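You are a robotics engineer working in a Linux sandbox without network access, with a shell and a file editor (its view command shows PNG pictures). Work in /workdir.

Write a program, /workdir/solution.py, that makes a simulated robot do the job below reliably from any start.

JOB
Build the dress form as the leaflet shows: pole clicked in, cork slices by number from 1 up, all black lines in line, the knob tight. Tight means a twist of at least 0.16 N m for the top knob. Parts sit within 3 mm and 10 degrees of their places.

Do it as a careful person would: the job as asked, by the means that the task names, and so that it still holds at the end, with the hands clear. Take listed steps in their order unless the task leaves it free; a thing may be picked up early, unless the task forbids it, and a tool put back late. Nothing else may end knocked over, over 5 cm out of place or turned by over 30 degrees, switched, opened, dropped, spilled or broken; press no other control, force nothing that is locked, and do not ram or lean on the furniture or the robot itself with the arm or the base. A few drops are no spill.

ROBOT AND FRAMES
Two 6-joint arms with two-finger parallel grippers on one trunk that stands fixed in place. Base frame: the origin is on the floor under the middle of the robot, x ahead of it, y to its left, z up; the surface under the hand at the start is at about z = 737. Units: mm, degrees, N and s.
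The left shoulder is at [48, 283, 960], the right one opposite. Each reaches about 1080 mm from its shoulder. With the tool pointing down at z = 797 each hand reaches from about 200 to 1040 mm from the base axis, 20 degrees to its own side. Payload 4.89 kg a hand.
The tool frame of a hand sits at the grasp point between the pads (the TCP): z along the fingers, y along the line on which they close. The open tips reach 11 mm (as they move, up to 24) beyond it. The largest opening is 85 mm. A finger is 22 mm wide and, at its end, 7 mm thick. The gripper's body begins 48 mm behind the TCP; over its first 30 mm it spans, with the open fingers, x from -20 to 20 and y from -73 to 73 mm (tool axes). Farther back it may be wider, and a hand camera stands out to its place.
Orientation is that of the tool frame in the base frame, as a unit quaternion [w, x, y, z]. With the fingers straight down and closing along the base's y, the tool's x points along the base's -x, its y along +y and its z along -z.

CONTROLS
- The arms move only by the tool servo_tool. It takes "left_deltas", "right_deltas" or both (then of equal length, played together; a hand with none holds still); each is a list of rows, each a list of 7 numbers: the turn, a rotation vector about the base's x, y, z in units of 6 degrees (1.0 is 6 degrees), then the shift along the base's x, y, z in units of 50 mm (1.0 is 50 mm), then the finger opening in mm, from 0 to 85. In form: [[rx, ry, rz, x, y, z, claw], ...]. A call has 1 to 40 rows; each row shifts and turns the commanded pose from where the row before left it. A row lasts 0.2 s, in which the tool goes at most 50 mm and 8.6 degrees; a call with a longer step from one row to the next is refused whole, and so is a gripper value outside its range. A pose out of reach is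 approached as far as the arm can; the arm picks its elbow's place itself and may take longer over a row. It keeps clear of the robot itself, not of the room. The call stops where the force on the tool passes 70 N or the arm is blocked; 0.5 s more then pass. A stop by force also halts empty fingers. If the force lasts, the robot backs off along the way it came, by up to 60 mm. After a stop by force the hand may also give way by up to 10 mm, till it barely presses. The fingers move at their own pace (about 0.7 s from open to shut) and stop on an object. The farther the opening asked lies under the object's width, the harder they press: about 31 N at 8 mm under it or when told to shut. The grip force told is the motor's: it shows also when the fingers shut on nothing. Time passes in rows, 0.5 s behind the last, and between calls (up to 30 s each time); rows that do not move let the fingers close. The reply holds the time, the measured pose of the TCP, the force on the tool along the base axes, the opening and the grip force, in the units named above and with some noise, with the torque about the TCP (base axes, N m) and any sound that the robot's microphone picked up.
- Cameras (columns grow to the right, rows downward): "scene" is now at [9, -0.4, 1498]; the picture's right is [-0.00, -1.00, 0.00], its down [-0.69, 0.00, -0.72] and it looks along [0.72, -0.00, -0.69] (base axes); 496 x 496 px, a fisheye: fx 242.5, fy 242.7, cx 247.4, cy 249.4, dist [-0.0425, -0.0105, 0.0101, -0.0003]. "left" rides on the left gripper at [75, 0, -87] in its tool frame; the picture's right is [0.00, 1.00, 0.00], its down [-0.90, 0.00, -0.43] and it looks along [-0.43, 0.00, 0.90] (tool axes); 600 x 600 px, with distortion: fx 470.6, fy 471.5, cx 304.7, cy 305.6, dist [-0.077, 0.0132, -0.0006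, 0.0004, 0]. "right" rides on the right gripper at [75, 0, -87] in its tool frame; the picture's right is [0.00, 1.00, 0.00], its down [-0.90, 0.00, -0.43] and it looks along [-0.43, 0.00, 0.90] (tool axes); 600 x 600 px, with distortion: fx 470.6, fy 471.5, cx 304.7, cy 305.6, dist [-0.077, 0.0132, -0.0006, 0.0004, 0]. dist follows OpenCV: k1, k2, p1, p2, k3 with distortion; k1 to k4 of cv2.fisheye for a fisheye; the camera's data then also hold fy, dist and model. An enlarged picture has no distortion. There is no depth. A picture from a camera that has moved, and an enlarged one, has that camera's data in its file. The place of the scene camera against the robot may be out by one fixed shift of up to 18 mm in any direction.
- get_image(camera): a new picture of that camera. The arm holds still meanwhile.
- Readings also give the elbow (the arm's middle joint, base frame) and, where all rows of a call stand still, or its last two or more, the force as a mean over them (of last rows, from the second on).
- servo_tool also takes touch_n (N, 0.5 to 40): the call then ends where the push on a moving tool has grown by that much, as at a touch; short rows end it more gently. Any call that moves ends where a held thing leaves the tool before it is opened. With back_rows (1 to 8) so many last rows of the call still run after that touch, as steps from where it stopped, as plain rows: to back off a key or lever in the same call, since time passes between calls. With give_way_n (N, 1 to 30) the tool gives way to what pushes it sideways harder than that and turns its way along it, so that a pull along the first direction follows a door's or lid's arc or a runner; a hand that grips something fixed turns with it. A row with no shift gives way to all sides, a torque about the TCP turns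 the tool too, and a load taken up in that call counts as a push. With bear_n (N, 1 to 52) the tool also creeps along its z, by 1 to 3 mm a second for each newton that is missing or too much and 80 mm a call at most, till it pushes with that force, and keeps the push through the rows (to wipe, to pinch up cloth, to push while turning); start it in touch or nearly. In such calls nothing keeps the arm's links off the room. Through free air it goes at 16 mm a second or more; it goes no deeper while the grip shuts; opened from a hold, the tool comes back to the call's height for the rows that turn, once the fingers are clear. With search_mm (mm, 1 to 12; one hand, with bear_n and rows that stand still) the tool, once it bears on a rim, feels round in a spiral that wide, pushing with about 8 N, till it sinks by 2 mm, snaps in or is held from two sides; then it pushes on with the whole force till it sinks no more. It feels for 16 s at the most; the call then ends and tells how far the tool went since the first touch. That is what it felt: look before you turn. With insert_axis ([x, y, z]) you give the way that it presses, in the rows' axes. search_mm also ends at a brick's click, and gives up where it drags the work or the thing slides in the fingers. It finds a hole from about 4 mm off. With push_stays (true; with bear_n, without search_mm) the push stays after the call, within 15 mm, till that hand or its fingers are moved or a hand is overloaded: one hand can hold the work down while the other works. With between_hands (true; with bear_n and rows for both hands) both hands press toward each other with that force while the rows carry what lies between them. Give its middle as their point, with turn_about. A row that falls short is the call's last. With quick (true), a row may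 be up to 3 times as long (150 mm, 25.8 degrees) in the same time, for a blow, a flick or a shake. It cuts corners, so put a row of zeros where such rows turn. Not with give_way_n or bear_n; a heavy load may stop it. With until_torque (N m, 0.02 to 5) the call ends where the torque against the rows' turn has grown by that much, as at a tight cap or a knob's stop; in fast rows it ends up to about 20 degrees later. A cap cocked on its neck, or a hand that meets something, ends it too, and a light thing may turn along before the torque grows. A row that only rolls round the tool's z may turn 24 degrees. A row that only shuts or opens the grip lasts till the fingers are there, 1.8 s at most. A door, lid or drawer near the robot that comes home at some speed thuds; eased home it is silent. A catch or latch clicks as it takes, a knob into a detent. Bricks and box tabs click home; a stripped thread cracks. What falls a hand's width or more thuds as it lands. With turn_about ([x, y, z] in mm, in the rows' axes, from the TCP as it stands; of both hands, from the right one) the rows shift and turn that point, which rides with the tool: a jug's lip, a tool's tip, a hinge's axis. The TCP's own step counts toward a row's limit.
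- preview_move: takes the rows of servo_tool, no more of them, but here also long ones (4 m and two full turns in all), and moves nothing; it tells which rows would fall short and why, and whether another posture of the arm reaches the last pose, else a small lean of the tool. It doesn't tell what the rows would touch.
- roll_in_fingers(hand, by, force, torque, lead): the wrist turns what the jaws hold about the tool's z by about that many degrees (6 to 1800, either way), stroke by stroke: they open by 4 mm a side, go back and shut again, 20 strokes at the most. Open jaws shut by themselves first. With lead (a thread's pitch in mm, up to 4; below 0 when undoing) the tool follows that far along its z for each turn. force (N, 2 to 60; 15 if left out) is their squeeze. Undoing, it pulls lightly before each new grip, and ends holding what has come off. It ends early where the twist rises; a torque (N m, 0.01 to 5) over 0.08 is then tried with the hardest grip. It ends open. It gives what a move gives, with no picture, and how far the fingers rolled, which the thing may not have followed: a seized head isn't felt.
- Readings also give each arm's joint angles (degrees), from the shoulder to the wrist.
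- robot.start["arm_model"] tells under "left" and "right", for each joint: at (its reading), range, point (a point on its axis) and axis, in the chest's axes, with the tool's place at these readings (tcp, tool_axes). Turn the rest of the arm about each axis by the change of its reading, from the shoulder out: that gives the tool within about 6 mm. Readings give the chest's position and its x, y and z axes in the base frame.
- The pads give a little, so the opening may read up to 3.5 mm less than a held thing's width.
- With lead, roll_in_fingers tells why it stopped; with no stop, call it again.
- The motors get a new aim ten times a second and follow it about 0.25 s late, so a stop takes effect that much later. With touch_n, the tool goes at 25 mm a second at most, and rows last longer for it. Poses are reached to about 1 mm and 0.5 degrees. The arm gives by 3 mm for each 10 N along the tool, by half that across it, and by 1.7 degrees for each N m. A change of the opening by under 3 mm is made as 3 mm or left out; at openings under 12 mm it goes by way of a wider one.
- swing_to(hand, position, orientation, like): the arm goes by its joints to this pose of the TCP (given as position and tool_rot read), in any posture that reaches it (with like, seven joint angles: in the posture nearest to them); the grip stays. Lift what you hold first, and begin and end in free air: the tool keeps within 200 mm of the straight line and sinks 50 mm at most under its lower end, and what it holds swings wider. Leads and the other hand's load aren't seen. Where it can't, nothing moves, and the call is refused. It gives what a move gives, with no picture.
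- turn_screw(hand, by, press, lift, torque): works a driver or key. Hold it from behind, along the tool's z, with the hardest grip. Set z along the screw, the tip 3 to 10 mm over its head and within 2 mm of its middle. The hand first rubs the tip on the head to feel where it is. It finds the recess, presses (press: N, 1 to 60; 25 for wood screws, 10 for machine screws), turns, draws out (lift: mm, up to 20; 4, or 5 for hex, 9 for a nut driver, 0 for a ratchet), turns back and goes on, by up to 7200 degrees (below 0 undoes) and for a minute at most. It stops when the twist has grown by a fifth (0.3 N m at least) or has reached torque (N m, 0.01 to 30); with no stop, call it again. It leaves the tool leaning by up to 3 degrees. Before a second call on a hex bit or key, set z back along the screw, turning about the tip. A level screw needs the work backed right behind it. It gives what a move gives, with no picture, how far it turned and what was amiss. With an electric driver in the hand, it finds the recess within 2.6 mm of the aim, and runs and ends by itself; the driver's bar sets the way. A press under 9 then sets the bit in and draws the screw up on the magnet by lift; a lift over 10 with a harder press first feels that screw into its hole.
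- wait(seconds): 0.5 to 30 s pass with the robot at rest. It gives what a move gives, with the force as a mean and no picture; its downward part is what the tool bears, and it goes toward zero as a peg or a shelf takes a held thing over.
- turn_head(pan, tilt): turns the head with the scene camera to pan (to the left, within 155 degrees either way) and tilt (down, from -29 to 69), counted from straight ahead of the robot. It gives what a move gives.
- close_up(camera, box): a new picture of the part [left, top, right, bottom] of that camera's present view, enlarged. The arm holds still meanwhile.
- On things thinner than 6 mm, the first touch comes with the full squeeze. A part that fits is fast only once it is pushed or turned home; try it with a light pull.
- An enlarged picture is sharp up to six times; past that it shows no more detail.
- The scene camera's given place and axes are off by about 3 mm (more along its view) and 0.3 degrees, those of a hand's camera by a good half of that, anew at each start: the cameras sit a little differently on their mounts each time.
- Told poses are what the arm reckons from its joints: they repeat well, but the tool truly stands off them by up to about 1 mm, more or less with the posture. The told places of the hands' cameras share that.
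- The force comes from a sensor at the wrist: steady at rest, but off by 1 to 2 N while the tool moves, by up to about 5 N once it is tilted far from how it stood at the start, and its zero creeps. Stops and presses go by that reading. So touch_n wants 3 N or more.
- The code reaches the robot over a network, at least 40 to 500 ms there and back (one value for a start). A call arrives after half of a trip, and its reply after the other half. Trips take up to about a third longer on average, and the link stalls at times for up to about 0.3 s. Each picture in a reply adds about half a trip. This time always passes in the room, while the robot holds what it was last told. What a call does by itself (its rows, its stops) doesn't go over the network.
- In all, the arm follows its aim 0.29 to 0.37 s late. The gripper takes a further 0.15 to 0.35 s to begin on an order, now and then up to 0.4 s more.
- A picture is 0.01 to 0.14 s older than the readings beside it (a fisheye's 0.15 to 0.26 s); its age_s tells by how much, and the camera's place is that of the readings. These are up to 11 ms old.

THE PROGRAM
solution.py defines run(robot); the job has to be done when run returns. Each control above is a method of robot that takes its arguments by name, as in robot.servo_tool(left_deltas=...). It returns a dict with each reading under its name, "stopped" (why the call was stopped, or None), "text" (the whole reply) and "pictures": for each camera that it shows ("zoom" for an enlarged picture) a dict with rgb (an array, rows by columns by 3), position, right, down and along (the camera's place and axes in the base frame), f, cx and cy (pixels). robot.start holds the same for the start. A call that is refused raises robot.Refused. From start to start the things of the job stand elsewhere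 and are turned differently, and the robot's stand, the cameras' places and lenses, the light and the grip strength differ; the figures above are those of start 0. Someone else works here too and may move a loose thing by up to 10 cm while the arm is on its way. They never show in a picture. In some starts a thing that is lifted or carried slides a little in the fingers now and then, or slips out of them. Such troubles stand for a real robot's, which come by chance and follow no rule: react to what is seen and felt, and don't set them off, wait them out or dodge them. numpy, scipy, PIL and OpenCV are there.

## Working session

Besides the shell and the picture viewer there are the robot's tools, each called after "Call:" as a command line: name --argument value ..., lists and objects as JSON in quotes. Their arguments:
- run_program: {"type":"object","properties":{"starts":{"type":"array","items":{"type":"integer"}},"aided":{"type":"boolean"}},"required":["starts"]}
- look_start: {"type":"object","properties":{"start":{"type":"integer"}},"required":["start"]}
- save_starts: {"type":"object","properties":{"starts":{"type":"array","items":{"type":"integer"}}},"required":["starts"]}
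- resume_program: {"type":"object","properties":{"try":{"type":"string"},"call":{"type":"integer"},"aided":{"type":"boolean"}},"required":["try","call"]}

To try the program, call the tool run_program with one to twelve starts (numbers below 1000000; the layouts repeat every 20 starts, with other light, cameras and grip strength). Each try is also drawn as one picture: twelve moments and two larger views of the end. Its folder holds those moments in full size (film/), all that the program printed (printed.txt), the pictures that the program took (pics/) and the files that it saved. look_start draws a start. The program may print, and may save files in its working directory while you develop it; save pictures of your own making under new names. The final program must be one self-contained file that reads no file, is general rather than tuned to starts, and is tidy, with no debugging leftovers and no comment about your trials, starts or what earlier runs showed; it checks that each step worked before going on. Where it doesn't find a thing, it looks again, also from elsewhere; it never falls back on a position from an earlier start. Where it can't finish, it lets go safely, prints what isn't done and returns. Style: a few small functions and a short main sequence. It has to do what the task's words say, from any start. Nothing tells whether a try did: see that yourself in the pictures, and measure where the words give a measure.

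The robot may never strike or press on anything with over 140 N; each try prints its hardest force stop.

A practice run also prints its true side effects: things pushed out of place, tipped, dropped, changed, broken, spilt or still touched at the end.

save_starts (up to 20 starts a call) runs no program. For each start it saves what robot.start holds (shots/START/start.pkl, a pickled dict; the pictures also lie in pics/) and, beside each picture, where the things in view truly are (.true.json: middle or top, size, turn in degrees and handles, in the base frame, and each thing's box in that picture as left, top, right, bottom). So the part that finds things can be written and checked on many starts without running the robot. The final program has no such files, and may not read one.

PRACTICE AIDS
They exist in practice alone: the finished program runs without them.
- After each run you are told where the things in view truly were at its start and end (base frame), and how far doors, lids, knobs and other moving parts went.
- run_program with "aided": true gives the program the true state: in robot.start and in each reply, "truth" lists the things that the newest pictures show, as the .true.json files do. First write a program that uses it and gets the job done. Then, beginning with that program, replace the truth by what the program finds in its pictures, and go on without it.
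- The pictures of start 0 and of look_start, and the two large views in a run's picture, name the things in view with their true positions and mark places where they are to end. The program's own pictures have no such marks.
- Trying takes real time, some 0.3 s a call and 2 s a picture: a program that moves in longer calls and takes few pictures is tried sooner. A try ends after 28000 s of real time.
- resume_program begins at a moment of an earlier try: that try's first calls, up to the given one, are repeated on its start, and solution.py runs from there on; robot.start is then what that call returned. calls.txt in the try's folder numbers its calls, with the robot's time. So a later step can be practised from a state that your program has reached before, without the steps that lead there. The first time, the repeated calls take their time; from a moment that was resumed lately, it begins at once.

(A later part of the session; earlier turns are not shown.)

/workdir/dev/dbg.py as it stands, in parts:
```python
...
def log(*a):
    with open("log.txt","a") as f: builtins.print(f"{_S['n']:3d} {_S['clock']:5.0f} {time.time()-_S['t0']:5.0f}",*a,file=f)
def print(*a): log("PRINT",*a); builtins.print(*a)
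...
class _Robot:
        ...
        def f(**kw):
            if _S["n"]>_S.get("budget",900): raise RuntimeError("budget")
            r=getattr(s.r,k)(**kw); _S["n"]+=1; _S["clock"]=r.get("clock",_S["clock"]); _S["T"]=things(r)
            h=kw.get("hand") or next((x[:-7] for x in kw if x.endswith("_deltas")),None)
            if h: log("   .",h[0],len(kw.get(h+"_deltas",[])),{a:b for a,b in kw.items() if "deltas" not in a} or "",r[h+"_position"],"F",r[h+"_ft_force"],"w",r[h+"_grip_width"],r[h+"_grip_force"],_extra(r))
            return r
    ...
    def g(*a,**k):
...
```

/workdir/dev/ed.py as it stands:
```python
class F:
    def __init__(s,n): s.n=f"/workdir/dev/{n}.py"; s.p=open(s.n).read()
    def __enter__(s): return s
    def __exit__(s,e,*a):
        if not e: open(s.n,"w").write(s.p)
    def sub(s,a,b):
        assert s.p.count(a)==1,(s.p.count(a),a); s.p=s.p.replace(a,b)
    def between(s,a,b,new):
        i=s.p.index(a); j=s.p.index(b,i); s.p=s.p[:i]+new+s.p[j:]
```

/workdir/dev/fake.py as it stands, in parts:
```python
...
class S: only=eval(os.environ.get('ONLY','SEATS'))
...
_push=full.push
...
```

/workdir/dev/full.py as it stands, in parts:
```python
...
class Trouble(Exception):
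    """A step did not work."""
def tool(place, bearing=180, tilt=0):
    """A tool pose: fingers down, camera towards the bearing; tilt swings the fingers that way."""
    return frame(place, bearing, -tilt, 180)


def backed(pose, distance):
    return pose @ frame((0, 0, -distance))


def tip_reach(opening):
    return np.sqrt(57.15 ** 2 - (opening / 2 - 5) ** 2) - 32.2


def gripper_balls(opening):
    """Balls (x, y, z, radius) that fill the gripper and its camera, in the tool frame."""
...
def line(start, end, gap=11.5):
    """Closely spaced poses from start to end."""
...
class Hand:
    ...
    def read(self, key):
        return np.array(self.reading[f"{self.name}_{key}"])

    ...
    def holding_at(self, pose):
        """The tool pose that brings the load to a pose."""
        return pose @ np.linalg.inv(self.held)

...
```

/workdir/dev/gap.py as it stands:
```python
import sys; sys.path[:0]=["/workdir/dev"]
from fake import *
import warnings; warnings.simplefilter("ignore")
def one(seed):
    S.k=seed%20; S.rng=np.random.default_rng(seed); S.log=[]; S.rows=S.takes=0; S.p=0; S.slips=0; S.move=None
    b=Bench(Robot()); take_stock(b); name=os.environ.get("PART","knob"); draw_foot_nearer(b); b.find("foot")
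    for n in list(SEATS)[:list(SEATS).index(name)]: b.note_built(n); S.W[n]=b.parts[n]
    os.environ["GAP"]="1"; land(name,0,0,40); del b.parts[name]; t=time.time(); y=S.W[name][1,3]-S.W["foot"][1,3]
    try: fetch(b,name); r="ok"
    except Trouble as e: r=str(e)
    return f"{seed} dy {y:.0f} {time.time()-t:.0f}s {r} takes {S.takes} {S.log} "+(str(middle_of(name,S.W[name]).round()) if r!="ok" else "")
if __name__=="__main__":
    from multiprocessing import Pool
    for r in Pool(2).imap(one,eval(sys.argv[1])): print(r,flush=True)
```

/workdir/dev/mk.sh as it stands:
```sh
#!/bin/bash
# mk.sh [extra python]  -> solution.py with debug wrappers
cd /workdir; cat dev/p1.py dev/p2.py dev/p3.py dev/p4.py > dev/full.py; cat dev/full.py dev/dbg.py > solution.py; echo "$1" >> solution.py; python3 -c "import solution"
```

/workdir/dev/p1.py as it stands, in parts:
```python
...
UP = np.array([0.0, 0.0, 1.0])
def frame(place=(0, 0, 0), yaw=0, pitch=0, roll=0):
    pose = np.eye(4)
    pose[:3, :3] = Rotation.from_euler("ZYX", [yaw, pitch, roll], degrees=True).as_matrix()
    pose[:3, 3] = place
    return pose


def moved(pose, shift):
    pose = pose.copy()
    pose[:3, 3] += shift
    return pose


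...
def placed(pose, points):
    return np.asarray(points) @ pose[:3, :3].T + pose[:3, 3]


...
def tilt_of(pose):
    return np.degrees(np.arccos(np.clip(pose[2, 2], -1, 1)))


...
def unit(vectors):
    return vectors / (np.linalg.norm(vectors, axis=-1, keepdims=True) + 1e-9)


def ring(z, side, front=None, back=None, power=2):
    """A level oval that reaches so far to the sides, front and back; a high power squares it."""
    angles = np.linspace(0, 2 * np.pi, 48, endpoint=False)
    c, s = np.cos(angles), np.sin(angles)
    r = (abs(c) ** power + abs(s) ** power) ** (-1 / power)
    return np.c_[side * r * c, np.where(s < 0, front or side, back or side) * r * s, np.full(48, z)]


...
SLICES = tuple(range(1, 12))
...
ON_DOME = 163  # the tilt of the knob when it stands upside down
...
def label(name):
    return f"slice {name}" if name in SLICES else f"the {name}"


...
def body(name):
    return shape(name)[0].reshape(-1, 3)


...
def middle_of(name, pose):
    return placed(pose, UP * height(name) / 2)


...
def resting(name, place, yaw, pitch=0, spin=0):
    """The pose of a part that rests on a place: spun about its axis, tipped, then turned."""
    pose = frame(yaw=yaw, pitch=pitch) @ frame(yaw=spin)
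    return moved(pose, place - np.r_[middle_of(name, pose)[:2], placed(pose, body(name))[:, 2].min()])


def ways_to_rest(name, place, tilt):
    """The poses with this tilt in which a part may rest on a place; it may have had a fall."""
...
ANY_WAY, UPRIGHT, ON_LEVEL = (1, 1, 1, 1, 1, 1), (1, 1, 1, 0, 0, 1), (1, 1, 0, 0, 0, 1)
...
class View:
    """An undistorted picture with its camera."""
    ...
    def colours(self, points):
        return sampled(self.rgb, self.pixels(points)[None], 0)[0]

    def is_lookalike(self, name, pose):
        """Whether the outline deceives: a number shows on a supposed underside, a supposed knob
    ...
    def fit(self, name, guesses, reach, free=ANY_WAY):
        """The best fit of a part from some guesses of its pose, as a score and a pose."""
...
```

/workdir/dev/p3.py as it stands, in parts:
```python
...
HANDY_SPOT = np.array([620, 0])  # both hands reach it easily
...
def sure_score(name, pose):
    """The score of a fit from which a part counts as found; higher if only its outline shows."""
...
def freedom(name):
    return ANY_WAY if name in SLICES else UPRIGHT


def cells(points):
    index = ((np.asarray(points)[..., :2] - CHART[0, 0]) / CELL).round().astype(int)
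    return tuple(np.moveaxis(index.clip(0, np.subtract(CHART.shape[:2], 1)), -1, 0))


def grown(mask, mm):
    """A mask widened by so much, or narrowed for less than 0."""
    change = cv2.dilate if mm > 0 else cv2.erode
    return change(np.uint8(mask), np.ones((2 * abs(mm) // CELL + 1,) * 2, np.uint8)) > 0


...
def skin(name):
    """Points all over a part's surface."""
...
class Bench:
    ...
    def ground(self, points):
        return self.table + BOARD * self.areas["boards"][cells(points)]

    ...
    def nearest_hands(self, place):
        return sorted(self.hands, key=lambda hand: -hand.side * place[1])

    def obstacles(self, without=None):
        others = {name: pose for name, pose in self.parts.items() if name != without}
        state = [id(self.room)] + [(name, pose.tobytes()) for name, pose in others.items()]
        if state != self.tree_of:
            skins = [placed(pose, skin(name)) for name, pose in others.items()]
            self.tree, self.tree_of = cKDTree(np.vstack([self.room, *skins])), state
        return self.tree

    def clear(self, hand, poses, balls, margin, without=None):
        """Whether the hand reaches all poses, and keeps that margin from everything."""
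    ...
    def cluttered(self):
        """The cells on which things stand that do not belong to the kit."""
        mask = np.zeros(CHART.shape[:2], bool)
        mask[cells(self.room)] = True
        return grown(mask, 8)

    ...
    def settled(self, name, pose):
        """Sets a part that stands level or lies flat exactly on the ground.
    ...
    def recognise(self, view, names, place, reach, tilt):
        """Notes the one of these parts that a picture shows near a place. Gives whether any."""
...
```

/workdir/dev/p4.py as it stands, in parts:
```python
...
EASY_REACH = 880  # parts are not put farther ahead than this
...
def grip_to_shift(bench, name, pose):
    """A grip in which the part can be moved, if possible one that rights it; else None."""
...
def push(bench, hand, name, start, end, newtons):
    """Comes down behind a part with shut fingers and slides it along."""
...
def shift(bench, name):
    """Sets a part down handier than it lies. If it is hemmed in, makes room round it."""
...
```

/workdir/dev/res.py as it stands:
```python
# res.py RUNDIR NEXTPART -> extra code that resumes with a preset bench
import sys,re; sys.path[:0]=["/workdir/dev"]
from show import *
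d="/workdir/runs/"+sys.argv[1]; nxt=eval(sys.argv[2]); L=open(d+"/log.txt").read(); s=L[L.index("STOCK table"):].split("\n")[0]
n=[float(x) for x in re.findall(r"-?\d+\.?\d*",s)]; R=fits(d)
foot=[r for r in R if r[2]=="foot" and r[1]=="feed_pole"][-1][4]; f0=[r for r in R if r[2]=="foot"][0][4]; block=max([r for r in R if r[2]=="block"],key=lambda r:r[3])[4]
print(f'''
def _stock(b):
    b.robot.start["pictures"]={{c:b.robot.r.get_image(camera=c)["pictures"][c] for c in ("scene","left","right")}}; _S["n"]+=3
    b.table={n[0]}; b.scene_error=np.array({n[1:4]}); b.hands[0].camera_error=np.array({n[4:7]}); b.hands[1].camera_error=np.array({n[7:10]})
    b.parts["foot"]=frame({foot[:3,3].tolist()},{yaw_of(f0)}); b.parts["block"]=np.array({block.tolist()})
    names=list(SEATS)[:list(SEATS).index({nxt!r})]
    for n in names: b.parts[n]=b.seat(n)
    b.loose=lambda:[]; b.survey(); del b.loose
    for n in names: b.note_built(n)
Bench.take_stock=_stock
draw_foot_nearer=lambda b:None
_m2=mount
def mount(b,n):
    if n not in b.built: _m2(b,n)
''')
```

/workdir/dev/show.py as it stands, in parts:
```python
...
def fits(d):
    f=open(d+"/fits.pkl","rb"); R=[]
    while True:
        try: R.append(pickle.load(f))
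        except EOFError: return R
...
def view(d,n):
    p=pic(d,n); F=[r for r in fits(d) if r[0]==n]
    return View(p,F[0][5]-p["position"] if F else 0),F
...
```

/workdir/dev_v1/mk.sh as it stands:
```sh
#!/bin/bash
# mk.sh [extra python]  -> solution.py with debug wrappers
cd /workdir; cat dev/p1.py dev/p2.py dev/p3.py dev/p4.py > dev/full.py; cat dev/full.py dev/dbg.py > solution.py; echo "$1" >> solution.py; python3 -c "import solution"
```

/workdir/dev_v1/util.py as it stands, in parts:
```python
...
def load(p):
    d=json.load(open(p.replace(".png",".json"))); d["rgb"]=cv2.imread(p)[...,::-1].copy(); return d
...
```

```bash
cd /workdir/dev; cat > /tmp/e.py <<'EOF'
from ed import F
with F("p4") as f:
    f.between('def nudge(bench, name):','def shift(bench, name):','''def stance_to_push(bench, name, tip, bearing):
    """A hand, and its first and last pose for a push from this place of its tips; else None."""
    turns = product((0, 20, -20), (0, 20, -10, 10, 40), (90, 270, 0))
    for (lean, tilt, turn), rise, hand in product(turns, (0, 8), bench.nearest_hands(tip)):
        start = tool(tip + UP * (rise + abs(tilt) / 6 + abs(lean) / 8), bearing + turn, tilt)
        start = backed(start @ frame(roll=lean), tip_reach(0))
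        end = moved(start, 60 * frame(yaw=bearing)[:3, 0])
        corners = [backed(start, 70), start, end, backed(end, 70)]
        if all(bench.clear(hand, line(*leg), gripper_balls(0), 3, name) for leg in pairwise(corners)):
            return hand, start, end
    return None


def nudge(bench, name):
    """Pushes a part with shut fingers to where it has the most room."""
    points = placed(bench.parts[name], skin(name))
    middle, foot = points.mean(0), bench.parts["foot"][:3, 3]
    behind_form = middle[0] > foot[0] + 70 and abs(middle - foot)[1] < 300
    wanted = (middle - foot) * (0, 1, 0) if behind_form else (*HANDY_SPOT, middle[2]) - middle

    def gain(way):
        ahead = points + np.linspace(10, 50, 3)[:, None, None] * way
        room = bench.obstacles(name).query(ahead)[0].min(1).clip(0, 25).sum()
        uphill = np.any(bench.ground(ahead.mean(1)) > points[:, 2].min() + 6)
        return room + (50 if behind_form else 15) * way @ unit(wanted) - 100 * uphill

    for bearing in sorted(range(0, 360, 10), key=lambda bearing: -gain(frame(yaw=bearing)[:3, 0])):
        way = frame(yaw=bearing)[:3, 0]
        goal = middle + 60 * way
        if goal[0] < max(middle[0] + 3, EASY_REACH) and grown(bench.areas["table"], -30)[cells(goal)]:
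            tip = middle + way * (((points - middle) @ way).min() - 22)
            tip[2] = max(bench.ground(tip), bench.ground(middle)) + 5
            if stance := stance_to_push(bench, name, tip, bearing):
                return push(bench, name, *stance, 6)
    del bench.parts[name]
    raise Trouble(f"no hand can get at {label(name)}")


''')
    f.sub("def push(bench, hand, name, start, end, newtons):","def push(bench, name, hand, start, end, newtons):")
    f.sub('push(bench, hand, "foot", start,','push(bench, "foot", hand, start,')
with F("fake") as f:
    f.sub("def push(b,h,name,a,e,n):","def push(b,name,h,a,e,n):"); f.sub("_push(b,h,name,a,e,n)","_push(b,name,h,a,e,n)")
EOF
PYTHONPATH=. python3 /tmp/e.py; cd ..; dev/mk.sh; timeout 560 python3 dev/gap.py "range(20)" | sed "s/'push knob'/P/g"
```

```text
0 dy -77 2s ok takes 3 ['gap 909 -99', P, P] 
1 dy -7 3s ok takes 3 ['gap 804 -124', P, P, P] 
2 dy -75 1s ok takes 3 ['gap 885 -62', P] 
3 dy -51 1s ok takes 2 ['gap 958 -139'] 
4 dy -85 9s ok takes 2 ['gap 982 -81', P] 
5 dy -75 12s ok takes 3 ['gap 958 -35', P, P, P, P] 
6 dy -175 1s ok takes 3 ['gap 901 -160', P] 
7 dy -19 3s ok takes 3 ['gap 950 -99', P, P, P] 
8 dy -40 2s ok takes 2 ['gap 917 -152', P, P] 
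9 dy -172 3s the knob could not be gripped takes 0 ['gap 812 -116', P, P, P, P, P, P, P, P] [ 796. -295.  751.]
10 dy -79 2s ok takes 2 ['gap 796 -155', P, P, P] 
11 dy -163 1s ok takes 2 ['gap 869 -103', P] 
12 dy -190 4s ok takes 2 ['gap 844 -35', P] 
13 dy -6 10s ok takes 3 ['gap 893 70', P, P, P] 
14 dy -3 8s ok takes 2 ['gap 966 28', P, P, P, P] 
15 dy -59 1s ok takes 2 ['gap 909 -11', P] 
16 dy -53 2s ok takes 2 ['gap 893 -61', P, P] 
17 dy -128 3s the knob could not be gripped takes 0 ['push foot', 'gap 982 -109', P, P, P, P, P, P, P, P] [ 959. -285.  754.]
18 dy -81 2s ok takes 3 ['gap 860 -50', P, P] 
19 dy -112 5s ok takes 3 ['gap 852 32', P, P] 
```

```bash
cd /workdir/dev; cat > /tmp/e.py <<'EOF'
from ed import F
with F("p4") as f:
    f.sub('''        return room + (50 if behind_form else 15) * way @ unit(wanted) - 100 * uphill
''','''        at_edge = np.ptp(bench.ground(middle + 45 * way + ring(0, 35))) > 0
        return room + (50 if behind_form else 15) * way @ unit(wanted) - 100 * uphill - 30 * at_edge
''')
    f.sub('''        for rise, tilt, turn''','''XX''') if False else None
EOF
PYTHONPATH=. python3 /tmp/e.py; cd ..; dev/mk.sh; timeout 200 python3 dev/gap.py "range(20)" | sed "s/'push knob'/P/g" | grep -v " ok "; echo neck; PART=neck timeout 300 python3 dev/gap.py "range(20)" | sed "s/'push neck'/P/g" | grep -v " ok "; cat > /tmp/s.py <<'EOF'
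import sys; sys.path[:0]=["/workdir/dev"]
from show import *
import glob,warnings,re; warnings.simplefilter("ignore")
for r,ns in (("021_start46",(361,363)),("018_start23",(483,493)),("021_start44",(377,402)),("018_start31",(430,436)),("020_start23",())):
    for n in ns:
        v,F=view("/workdir/runs/"+r,n); p=max(F,key=lambda f:f[3])[4]; place=middle_of("knob",p)-13*UP; out=[]
        for tilt in (0,90,163):
            sc,q=v.fit("knob",ways_to_rest("knob",place+(9,5,0),tilt),30,UPRIGHT); out+=[(round(float(sc),2),round(tilt_of(q)),bool(v.is_lookalike("knob",q)))]
        print(r,n,out)
EOF
python3 /tmp/s.py
```

```text
8 dy -40 3s no hand can get at the knob takes 0 ['gap 917 -152', P] [ 917. -197.  761.]
17 dy -128 2s the knob could not be gripped takes 0 ['push foot', 'gap 982 -109', P, P, P, P, P, P, P, P] [ 959. -285.  754.]
neck
1 dy 25 6s no hand can get at the neck takes 0 ['gap 804 -92', P] [826. -53. 758.]
10 dy 102 5s no hand can get at the neck takes 0 ['gap 788 28', P] [810.  67. 754.]
11 dy 175 3s no hand can get at the neck takes 0 ['gap 844 235', P] [860. 277. 758.]
021_start46 361 [(0.61, 0, True), (0.54, 90, True), (0.47, 163, False)]
021_start46 363 [(0.69, 0, True), (0.62, 90, True), (0.61, 163, False)]
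018_start23 483 [(0.64, 0, True), (0.51, 90, True), (0.68, 163, False)]
018_start23 493 [(0.48, 0, True), (0.44, 90, True), (0.76, 163, False)]
021_start44 377 [(0.37, 0, False), (0.6, 90, False), (0.43, 163, True)]
021_start44 402 [(0.43, 0, False), (0.61, 90, False), (0.39, 163, True)]
018_start31 430 [(0.44, 0, False), (0.75, 90, False), (0.4, 163, True)]
018_start31 436 [(0.45, 0, False), (0.7, 90, False), (0.36, 163, True)]
```

```bash
cd /workdir/dev; cat > /tmp/e.py <<'EOF'
from ed import F
with F("p4") as f:
    f.sub('''    for bearing in sorted(range(0, 360, 10), key''','''    open_table = grown(bench.areas["table"], -30) & ~bench.cluttered()
    for bearing in sorted(range(0, 360, 10), key''')
    f.sub('''EASY_REACH) and grown(bench.areas["table"], -30)[cells(goal)]:''','''EASY_REACH) and open_table[cells(goal)]:''')
with F("p3") as f:
    f.sub("return 0.45 if tilt_of(pose) > 135 else 0.58","return 0.4 if tilt_of(pose) > 135 else 0.57")
EOF
PYTHONPATH=. python3 /tmp/e.py; cd ..; dev/mk.sh; timeout 200 python3 dev/gap.py "range(20)" | sed "s/'push knob'/P/g" | grep -v " ok "; echo neck; PART=neck timeout 300 python3 dev/gap.py "range(20)" | sed "s/'push neck'/P/g" | grep -v " ok "; dev/mk.sh "$(python3 dev/res.py 021_start44 "'knob'")
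_S['budget']=200"; sed -n 371,373p runs/021_start44/calls.txt
```

```text
17 dy -128 3s the knob could not be gripped takes 0 ['push foot', 'gap 982 -109', P, P, P, P, P, P, P, P] [ 959. -285.  754.]
neck
371 839.6 s servo_tool
372 843.1 s servo_tool
373 843.4 s close_up
```

Call:
resume_program --try "021_start44" --call 372 --aided true

```text
start 44: the program crashed; ended at 1264 s after 201 calls; force stops 0; side effects: df knob is still touched; picture: runs/022_start44/film.png
truly, at the start (base frame, mm): form foot middle [767.0, -7.0, 769.0], turned -89.0 degrees; wooden collar middle [651.0, 431.0, 767.0], turned 120.0 degrees; cork slice middle [809.0, -154.0, 767.0], turned -80.0 degrees; cork slice middle [884.0, 301.0, 767.0], turned -94.0 degrees; cork slice middle [647.0, -270.0, 765.0], turned -79.0 degrees; cork slice middle [616.0, 134.0, 764.0], turned -107.0 degrees; cork slice middle [629.0, 314.0, 767.0], turned -177.0 degrees; cork slice middle [658.0, -146.0, 767.0], turned 125.0 degrees; cork slice middle [846.0, -247.0, 767.0], turned 177.0 degrees; cork slice middle [765.0, 150.0, 767.0], turned -116.0 degrees; cork slice middle [910.0, -147.0, 767.0], turned -76.0 degrees; cork slice middle [772.0, 293.0, 767.0], turned -91.0 degrees; cork slice middle [892.0, 169.0, 767.0], turned -80.0 degrees; neck piece middle [647.0, 380.0, 770.0], turned 4.0 degrees; flat pole middle [932.0, -335.0, 893.0], turned -86.0 degrees; top knob middle [768.0, -383.0, 771.0], turned -86.0 degrees
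truly, at the end (base frame, mm): form foot middle [767.0, -7.0, 769.0], turned -89.0 degrees; cork slice middle [769.0, -7.0, 833.0], turned -89.0 degrees; cork slice middle [770.0, -7.0, 848.0], turned -89.0 degrees; cork slice middle [769.0, -7.0, 864.0], turned -89.0 degrees; cork slice middle [768.0, -7.0, 880.0], turned -89.0 degrees; cork slice middle [766.0, -7.0, 896.0], turned -89.0 degrees; cork slice middle [762.0, -7.0, 944.0], turned -89.0 degrees; cork slice middle [762.0, -7.0, 960.0], turned -89.0 degrees; cork slice middle [765.0, -7.0, 976.0], turned -89.0 degrees; cork slice middle [767.0, -8.0, 992.0], turned -89.0 degrees; neck piece middle [766.0, -7.0, 1011.0], turned 92.0 degrees; flat pole middle [767.0, -7.0, 901.0], turned -89.0 degrees; top knob middle [767.0, -7.0, 1042.0], turned 74.0 degrees; dress form leaflet middle [1084.0, 24.0, 881.0], turned -86.0 degrees; pole board middle [814.0, -252.0, 769.0], turned -86.0 degrees; slice board middle [777.0, 257.0, 754.0], turned -86.0 degrees
Trouble with the knob: no hand can get at the knob.
Trouble with the knob: the knob could not be gripped.
Traceback (most recent call last):
  File "solution.py", line 1497, in run
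    r=_Robot(robot); _run(r); r.close_up(camera="scene",box=[180,160,320,300]); log("END")
                     ~~~~^^^
  File "solution.py", line 1431, in run
    mount(bench, name)
    ~~~~~^^^^^^^^^^^^^
  File "solution.py", line 1511, in mount
    if n not in b.built: _m2(b,n)
                         ~~~^^^^^
  File "solution.py", line 1484, in g
    try: r=f(*a,**k)
           ~^^^^^^^^
  File "solution.py", line 1406, in mount
    put(bench, fetch(bench, name))
    ~~~^^^^^^^^^^^^^^^^^^^^^^^^^^^
  File "solution.py", line 1484, in g
    try: r=f(*a,**k)
           ~^^^^^^^^
  File "solution.py", line 1363, in screw_on
    rolled = roll(bench, hand, 1800, 5, torque=KNOB_TORQUE)
  File "solution.py", line 1342, in roll
    hand.reading = bench.robot.roll_in_fingers(hand=hand.name, by=by, lead=lead, **options)
                   ~~~~~~~~~~~~~~~~~~~~~~~~~~~^^^^^^^^^^^^^^^^^^^^^^^^^^^^^^^^^^^^^^^^^^^^^
  File "solution.py", line 1463, in f
    if _S["n"]>_S.get("budget",900): raise RuntimeError("budget")
                                     ^^^^^^^^^^^^^^^^^^^^^^^^^^^^
RuntimeError: budget
```

```bash
cd /workdir; grep -v "   \. " runs/022_start44/log.txt | grep -v "SURVEY\|SEARCH\|SHIFT\|NUDGE" | cut -c1-170 | head -30
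```

```text
  6     0   607 MOUNT knob
 11   851   613   FIT search knob 0.40 [ 976.8 -120.6  753.3] [0.3 0.  0. ] moved [ 2.8 -2.6  2.1] err [-7.2 -0.6  3.3] yaw -172.7 tilt 0.0/128
 11   851   613   FIT search knob 0.61 [ 994.6 -109.4  761.9] [-133.6   90.     0. ] moved [32.6  8.6 -2.8] err [ 2.4  1.9 -0.1] yaw 76.9 tilt 90.0/128
 11   851   615   !! nudge no hand can get at the knob
 11   851   615   !! shift no hand can get at the knob
 11   851   615 PRINT Trouble with the knob: no hand can get at the knob.
 17   862   623   FIT search knob 0.39 [ 978.5 -116.2  752.1] [0.2 0.  0. ] moved [4.5 1.8 0.8] err [-5.5  3.8  2.1] yaw -172.8 tilt 0.0/128
 17   862   623   FIT search knob 0.60 [ 993.3 -124.3  766.5] [141.9  90.    0. ] moved [31.3 -6.3  1.8] err [-0.1  3.1  4.5] yaw -24.8 tilt 90.0/128
 17   862   623 PUSH knob right:None [975.6 -88.  791.2] [ -10.  -40. -160.] [ 965.2 -147.1  791.2] [ -10.  -40. -160.] 6
 27   891   647   FIT search knob 0.55 [ 981.3 -136.1  756.7] [-0.1  0.   0. ] moved [ 7.3 -0.1  5.5] err [1.3 1.9 7.7] yaw 152.9 tilt 0.0/171
 27   891   647   FIT search knob 0.70 [ 990.5 -136.   765.5] [-178.1   90.     0. ] moved [28.5  0.   0.8] err [-1.5  1.6  4.5] yaw -25.1 tilt 90.0/171
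 27   891   647   FIT search knob 0.53 [ 980.3 -138.   779. ] [-25.7  17.  180. ] moved [ 9.8 -2.   4. ] err [-2.8  1.5  6.5] yaw 127.3 tilt 163.0/171
 27   891   647 PUSH knob right:None [ 969.2 -104.7  783.3] [ -90.   10. -160.] [ 969.2 -164.7  783.3] [ -90.   10. -160.] 6
 37   915   666   FIT search knob 0.45 [ 986.2 -183.6  756.1] [-0.6  0.   0. ] moved [ 2.2 -1.6  4.8] err [1.2 0.4 7.1] yaw 136.4 tilt 0.0/163
 37   915   666   FIT search knob 0.64 [ 989.4 -173.1  766.8] [-105.   90.    0.] moved [17.4  8.9  2.1] err [ 1.3 -0.7  5.8] yaw 78.9 tilt 90.0/163
 37   915   666   FIT search knob 0.62 [ 984.7 -185.2  779. ] [-38.7  17.  180. ] moved [ 4.2 -3.2  3.9] err [-3.   1.   6.5] yaw 98.3 tilt 163.0/163
 37   915   666 PUSH knob right:None [ 973.9 -147.2  782. ] [ -90.    0. -160.] [ 973.9 -207.2  782. ] [ -90.    0. -160.] 6
 47   938   684   FIT search knob 0.45 [ 990.3 -231.3  752.2] [-0.3  0.   0. ] moved [ 0.3 -1.3  0.9] err [ 3.3 -0.3  3.2] yaw 139.7 tilt 0.0/163
 47   938   685   FIT search knob 0.63 [ 995.  -221.8  763.8] [-116.4   90.     0. ] moved [17.   8.2 -0.9] err [ 2.7 -1.6  2.8] yaw 39.6 tilt 90.0/163
 47   938   685   FIT search knob 0.60 [ 985.6 -232.6  780.6] [-41.4  17.  180. ] moved [-0.9 -2.6  5.5] err [-4.   0.7  8.1] yaw 98.6 tilt 163.0/163
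 47   938   685 PUSH knob right:None [ 979.1 -194.5  790.3] [180.  10. 180.] [ 979.1 -254.5  790.3] [180.  10. 180.] 6
 57   959   701   FIT search knob 0.45 [ 990.3 -241.6  753.8] [0.1 0.  0. ] moved [ 0.3 -3.6  2.6] err [ 2.3 -2.6  3.8] yaw 148.1 tilt 0.0/130
 57   959   701   FIT search knob 0.61 [ 995.  -247.4  765.7] [127.9  90.    0. ] moved [17.  -9.4  1. ] err [-0.3  1.1  3.7] yaw -87.6 tilt 90.0/130
 57   959   701 PUSH knob right:None [ 984.6 -202.2  782.3] [180.  10. 180.] [ 984.6 -262.2  782.3] [180.  10. 180.] 6
 67   980   718   FIT search knob 0.48 [ 995.1 -286.9  751.5] [0. 0. 0.] moved [ 1.1 -2.9  0.3] err [ 3.1 -2.9  1.5] yaw 155.0 tilt 0.0/131
 67   980   718   FIT search knob 0.61 [ 988.1 -276.7  764.9] [-59.8  90.    0. ] moved [6.1 7.3 0.2] err [ 2.1 -3.1  2.9] yaw 91.8 tilt 90.0/131
 67   980   718 PUSH knob right:None [ 988.9 -248.4  782.3] [180.  10. 180.] [ 988.9 -308.4  782.3] [180.  10. 180.] 6
 77  1001   733   FIT search knob 0.54 [ 994.2 -299.2  761.1] [-1.5  0.   0. ] moved [-5.8 -1.2  9.8] err [-0.8  0.8 12.1] yaw 145.5 tilt 0.0/163
 77  1001   734   FIT search knob 0.68 [1006.2 -302.4  764.1] [161.6  90.    0. ] moved [18.2 -4.4 -0.7] err [-0.1  1.4  3.1] yaw -42.5 tilt 90.0/163
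 77  1001   734   FIT search knob 0.65 [ 996.7 -301.6  775.6] [-58.5  17.  180. ] moved [ 0.2 -3.6  0.6] err [-0.1  1.4  3.2] yaw 88.5 tilt 163.0/163
```

```bash
cd /workdir; awk '$1>77' runs/022_start44/log.txt | grep "TAKE\|PUSH\|PRINT\|FIT take\|check_load" | sed 's/moved.*err/err/' | cut -c1-140; cat > /tmp/s.py <<'EOF'
import sys; sys.path[:0]=["/workdir/dev"]
from show import *
import glob,warnings,re; warnings.simplefilter("ignore")
d="/workdir/runs/022_start44"; R=fits(d); P=[load(f) for f in glob.glob(d+"/pics/*_zoom.png")]; L=open(d+"/log.txt").read().split("\n")
for n in sorted({r[0] for r in R if r[2]=="knob" and r[1] in("search","take")}):
    F=[r for r in R if r[0]==n]; p=min(P,key=lambda p:np.linalg.norm(F[0][5]-p["position"]-0)); v=View(p,F[0][5]-p["position"])
    true=[l.split("/")[-1] for l in L if l.split()[:1]==[str(n)] and "FIT" in l][:1]
    place=middle_of("knob",max(F,key=lambda f:f[3])[4])-13*UP; out=[]
    for tilt in (0,90,130,163):
        sc,q=v.fit("knob",[resting("knob",place+(4,3,0),y,tilt) for y in range(0,360 if tilt else 1,20)],14,UPRIGHT); out+=[f"{sc:.2f}"+"x"*bool(v.is_lookalike("knob",q))]
    print(n,F[0][1],true,*out)
EOF
python3 /tmp/s.py
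```

```text
 87  1022   751 PUSH knob right:None [1004.4 -365.7  782.8] [ 20. -20. 180.] [ 983.9 -309.3  782.8] [ 20. -20. 180.] 6
 91  1037   763 PRINT Trouble with the knob: the knob could not be gripped.
 97  1048   772 PUSH knob right:None [ 984.9 -246.1  790.3] [180.  10. 180.] [ 984.9 -306.1  790.3] [180.  10. 180.] 6
107  1069   789 PUSH knob right:None [1002.  -349.2  790.8] [ 20. -20. 180.] [ 981.5 -292.8  790.8] [ 20. -20. 180.] 6
117  1094   809 PUSH knob right:None [ 991.9 -261.2  782.3] [180.  10. 180.] [ 991.9 -321.2  782.3] [180.  10. 180.] 6
127  1116   827 TAKE knob right [ 993.7 -335.2  780. ] [163.  35. 180.] w27/45
129  1119   830   FIT take knob 0.59 [1017.6 -343.7  763.5] [164.5  90.    0. ] err [-2.   0.5  2.5] yaw -62.6 tilt 90.0/163
144  1153   858 PUSH knob right:None [ 895.7 -357.6  799. ] [130.   0. 180.] [ 857.1 -311.6  799. ] [130.   0. 180.] 6
154  1174   875 TAKE knob right [ 844.9 -296.   788.1] [-48.9   0.  180. ] w27/45
156  1180   878   FIT take knob 0.88 [ 834.2 -285.   773.2] [-50.4  90.    0. ] err [-0.1  0.7  1.2] yaw -77.0 tilt 90.0/90
171  1207   900 TAKE knob right [ 850.8 -316.   790. ] [-89.8  35.  180. ] w27/45
173  1212   903   FIT take knob 0.96 [ 849.7 -292.   774. ] [-89.6  90.    0. ] err [-0.2 -2.   2. ] yaw -81.2 tilt 90.0/90
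188  1243   929 TAKE knob right [ 851.4 -326.6  789.6] [180.   0. 180.] w27/45
190  1246   932   FIT take knob 0.85 [ 850.9 -327.7  761.5] [0. 0. 0.] err [-0.1 -0.7  2.5] yaw -73.0 tilt 0.0/0
196  1257   940   FIT check_load knob 0.70 [ 764.7  -47.1 1046.4] [1.1 0.  0.2] err [-0.3 -0.1  3.4] yaw -72.9 tilt 0.2/0
11 search ['128'] 0.44 0.61 0.74 0.44x
17 search ['128'] 0.38 0.60 0.68 0.38x
27 search ['171'] 0.54x 0.70x 0.54 0.58
37 search ['163'] 0.51x 0.68x 0.45x 0.66
47 search ['163'] 0.45x 0.63x 0.36x 0.60
57 search ['130'] 0.45 0.61 0.71 0.36x
67 search ['131'] 0.47 0.61 0.73 0.36x
77 search ['163'] 0.54x 0.68x 0.39x 0.65
87 search ['163'] 0.53x 0.73x 0.43x 0.64
97 search ['163'] 0.59x 0.59x 0.60 0.84
107 search ['163'] 0.52x 0.69x 0.41x 0.64
117 search ['163'] 0.54x 0.67x 0.41x 0.67
127 search ['163'] 0.57x 0.74 0.40x 0.61x
129 take ['163'] 0.46 0.63 0.48 0.82x
144 search ['90'] 0.48 0.70 0.47 0.44x
154 search ['90'] 0.47 0.74 0.48 0.46x
156 take ['90'] 0.51 0.87 0.44 0.43x
171 search ['90'] 0.53 0.87 0.46 0.39x
173 take ['90'] 0.55 0.96 0.58 0.58x
188 search ['0'] 0.81 0.60 0.46 0.47x
190 take ['0'] 0.85 0.61 0.49 0.46x
```

```bash
cd /workdir/dev; cat > /tmp/e.py <<'EOF'
from ed import F
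with F("p1") as f:
    f.between('''def ways_to_rest''','''# ---------------------------------------------------------------- fitting''','''def tilts_after_fall(name):
    return [180] if name in SLICES else {"collar": [90], "neck": [90], "knob": [90, 130, 163]}.get(name, [])


def ways_to_rest(name, place, tilt):
    """The poses with this tilt in which a part may rest on a place."""
    if name in SLICES or name == "foot":
        yaws = range(0, 360, 15)
    elif name == "knob":
        yaws = range(0, 360 if tilt else 1, 20)
    else:
        yaws = range(0, 180, 20 if tilt else 30)
    return [resting(name, place, yaw, tilt) for yaw in yaws]


''')
    f.sub('ON_DOME = 163  # the tilt of the knob when it stands upside down\n','')
    f.between('''        reds = self.colours(middle + np.vstack''','''    def lying_pole''','''        reds = self.colours(middle + np.vstack([ring(10, radius) for radius in (1, 3, 5, 7, 8)]))[:, 0]
        darkest = np.percentile(reds, 3) / (np.percentile(reds, 75) + 1)
        white = np.median(self.colours(middle + ring(0, 8))) > 140
        return white or (darkest > 0.4 if tilt > 150 else darkest < 0.17 and tilt < 110)

''')
with F("p3") as f:
    f.sub("        return 0.4 if tilt_of(pose) > 135 else 0.57","        return 0.65 if tilt_of(pose) < 45 else 0.6 if tilt_of(pose) < 150 else 0.42")
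    f.between('''    def recognise''','''            self.parts[name] = self.settled(name, pose)
        return name in self.parts''','''    def recognise(self, view, names, place, reach, fallen):
        """Notes the one of these parts that a picture shows near a place. Gives whether any."""
        fits = [(*view.fit(name, ways_to_rest(name, place, tilt), reach, freedom(name)), name)
                for name in names for tilt in (tilts_after_fall(name) if fallen else [0])]
        fits = [(score, pose, name) for score, pose, name in fits if not view.is_lookalike(name, pose)]
        if not fits:
            return False
        score, pose, name = max(fits, key=lambda fit: fit[0] - fallen * sure_score(fit[2], fit[1]))
        middle = middle_of(name, pose)
        gaps = [np.linalg.norm(middle - middle_of(*part)) for part in self.parts.items()]
        new = min(gaps, default=np.inf) > (30 if fallen and name in SLICES else 14)
        if new and score > sure_score(name, pose) and not grown(self.cluttered(), -10)[cells(middle)]:
''')
    f.between('''        for tilt in 0, 90, ON_DOME''','''    def search''','''        if view and not self.recognise(view, kin, place, reach, False):
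            self.recognise(view, kin, place, reach, True)

''')
with F("p4") as f:
    f.sub('''def second_look(hand''','''def grip_from_any_side(bench, name, pose):
    """A grip on a small fallen part that only serves to carry it elsewhere; else None."""
    if name not in ("neck", "knob") or tilt_of(pose) < 45:
        return None
    grip = grip_to_shift(bench, name, frame(middle_of(name, pose) - 13 * UP))
    return grip and grip._replace(width=np.ptp(placed(pose, body(name)) @ grip.pose[:3, 1]))


def second_look(hand''')
    f.sub("grip = close and grip_to_shift(bench, other, pose)","grip = close and (grip_to_shift(bench, other, pose) or grip_from_any_side(bench, other, pose))")
    f.sub('''    return grip and tilt_of(grip.pose) < 150 and''','''    if name == "knob" and tilt_of(pose) > 100:
        return grip is not None
    return grip and tilt_of(grip.pose) < 150 and''')
    f.between('''    if name == "pole":
        turns = product([90]''','''    radius, spare =''','''    if name == "pole":
        turns = product([90], range(0, 360, 90))
    elif name in SLICES:
        turns = product((0, 70, -70, 180), [0])
    else:
        turns = product((0, 90, -90, tilt_of(hand.pose @ hand.held)), [0])

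    def awkward(turn):
        pose = hand.holding_at(resting(name, 0, 0, *turn))
        return tilt_of(pose) < 115, abs(pose[2, 1]) > 0.12

    pitch, spin = min(turns, key=awkward)
''')
with F("fake") as f:
    f.sub("(163,) if n=='knob' and S.rng.random()<.8","(int(S.rng.choice([130,163])),) if n=='knob' and S.rng.random()<.6")
    f.sub("S.rng.uniform(0,360),90); S.slips=0","S.rng.uniform(0,360),S.rng.choice(tilts_after_fall(name))); S.slips=0")
EOF
PYTHONPATH=. python3 /tmp/e.py; cd ..; dev/mk.sh; cat > /tmp/s.py <<'EOF'
import sys; sys.path[:0]=["/workdir/dev"]
from show import *
import glob,warnings,re; warnings.simplefilter("ignore"); cv2.setNumThreads(1)
def decide(v,place,reach):
    for tilts in ([0],[90,130,163]):
        F=[v.fit("knob",ways_to_rest("knob",place,t),reach,UPRIGHT) for t in tilts]; F=[f for f in F if not v.is_lookalike("knob",f[1])]
        if F:
            s,p=max(F,key=lambda f:f[0]-sure_score("knob",f[1]))
            if s>sure_score("knob",p): return round(tilt_of(p)),round(float(s),2),middle_of("knob",p).round().astype(int).tolist()
d="/workdir/runs/022_start44"; R=fits(d); P=[load(f) for f in glob.glob(d+"/pics/*_zoom.png")]; L=open(d+"/log.txt").read().split("\n"); out=[]
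for n in sorted({r[0] for r in R if r[2]=="knob" and r[1] in("search","take")}):
    F=[r for r in R if r[0]==n]; p=min(P,key=lambda p:np.linalg.norm(F[0][5]-p["position"])); v=View(p,F[0][5]-p["position"])
    true=[l.split("/")[-1] for l in L if l.split()[:1]==[str(n)] and "FIT" in l][0]
    r=decide(v,middle_of("knob",max(F,key=lambda f:f[3])[4])+(4,3,-13),14); out.append(f"{true}->{r and r[0]}")
print(*out)
for r,ns in (("021_start46",(361,363)),("018_start23",(483,493)),("018_start31",(430,436))):
    for n in ns:
        v,F=view("/workdir/runs/"+r,n); print(r,n,decide(v,middle_of("knob",max(F,key=lambda f:f[3])[4])+(9,5,-13),30))
d="/workdir/runs/021_start46"; R=fits(d); N=sorted({r[0] for r in R if r[0]>380})
for n in N:
    v,F=view(d,n); g=F[0][6][0]; r=decide(v,g[:3,3],F[0][7][0])
    if r: print("false",n,r)
print(len(N),"empty pictures")
EOF
timeout 550 python3 /tmp/s.py > /tmp/s.out 2>&1 & timeout 250 python3 dev/gap.py "range(20)" | sed "s/'push knob'/P/g" | cut -c1-110; echo neck; PART=neck timeout 250 python3 dev/gap.py "range(20)" | sed "s/'push neck'/P/g" | grep -v " [0-9]s ok "; wait; cat /tmp/s.out
```

```text
0 dy -70 6s the knob could not be gripped takes 8 ['gap 909 -99'] [874. -86. 749.]
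1 dy -14 8s the knob could not be gripped takes 7 ['gap 804 -124', P] [ 778. -133.  757.]
2 dy -76 7s ok takes 4 ['gap 885 -62', P] 
3 dy -52 9s ok takes 4 ['gap 958 -139', P] 
4 dy -85 2s ok takes 3 ['gap 982 -81'] 
5 dy -75 23s ok takes 3 ['gap 958 -35'] 
6 dy -175 3s ok takes 3 ['gap 901 -160'] 
7 dy -22 12s ok takes 4 ['gap 950 -99'] 
8 dy -40 6s ok takes 3 ['gap 917 -152', P] 
9 dy -169 4s ok takes 4 ['gap 812 -116'] 
10 dy -82 7s ok takes 6 ['gap 796 -155'] 
11 dy -163 3s ok takes 3 ['gap 869 -103'] 
12 dy -190 13s ok takes 3 ['gap 844 -35'] 
13 dy -6 25s ok takes 3 ['gap 893 70', P] 
14 dy -12 17s ok takes 4 ['gap 966 28', P] 
15 dy -67 17s ok takes 4 ['gap 909 -11'] 
16 dy -53 5s ok takes 3 ['gap 893 -61', P] 
17 dy -128 15s ok takes 3 ['push foot', 'gap 982 -109'] 
18 dy -73 6s the knob could not be gripped takes 8 ['gap 860 -50'] [826. -38. 754.]
19 dy -110 9s ok takes 4 ['gap 852 32'] 
neck
1 dy 25 12s ok takes 4 ['gap 804 -92', P] 
128->130 128->130 171->163 163->163 163->163 130->130 131->130 163->163 163->163 163->163 163->163 163->163 163->163 163->90 90->90 90->90 90->90 90->90 90->90 0->0 0->0
021_start46 361 (163, 0.55, [819, -272, 756])
021_start46 363 (163, 0.6, [817, -271, 767])
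018_start23 483 (163, 0.68, [703, -316, 747])
018_start23 493 (163, 0.76, [694, -265, 756])
018_start31 430 (90, 0.75, [861, -124, 755])
018_start31 436 (90, 0.7, [860, -125, 756])
false 549 (90, 0.62, [919, 537, 759])
false 569 (90, 0.68, [898, 585, 758])
77 empty pictures
```

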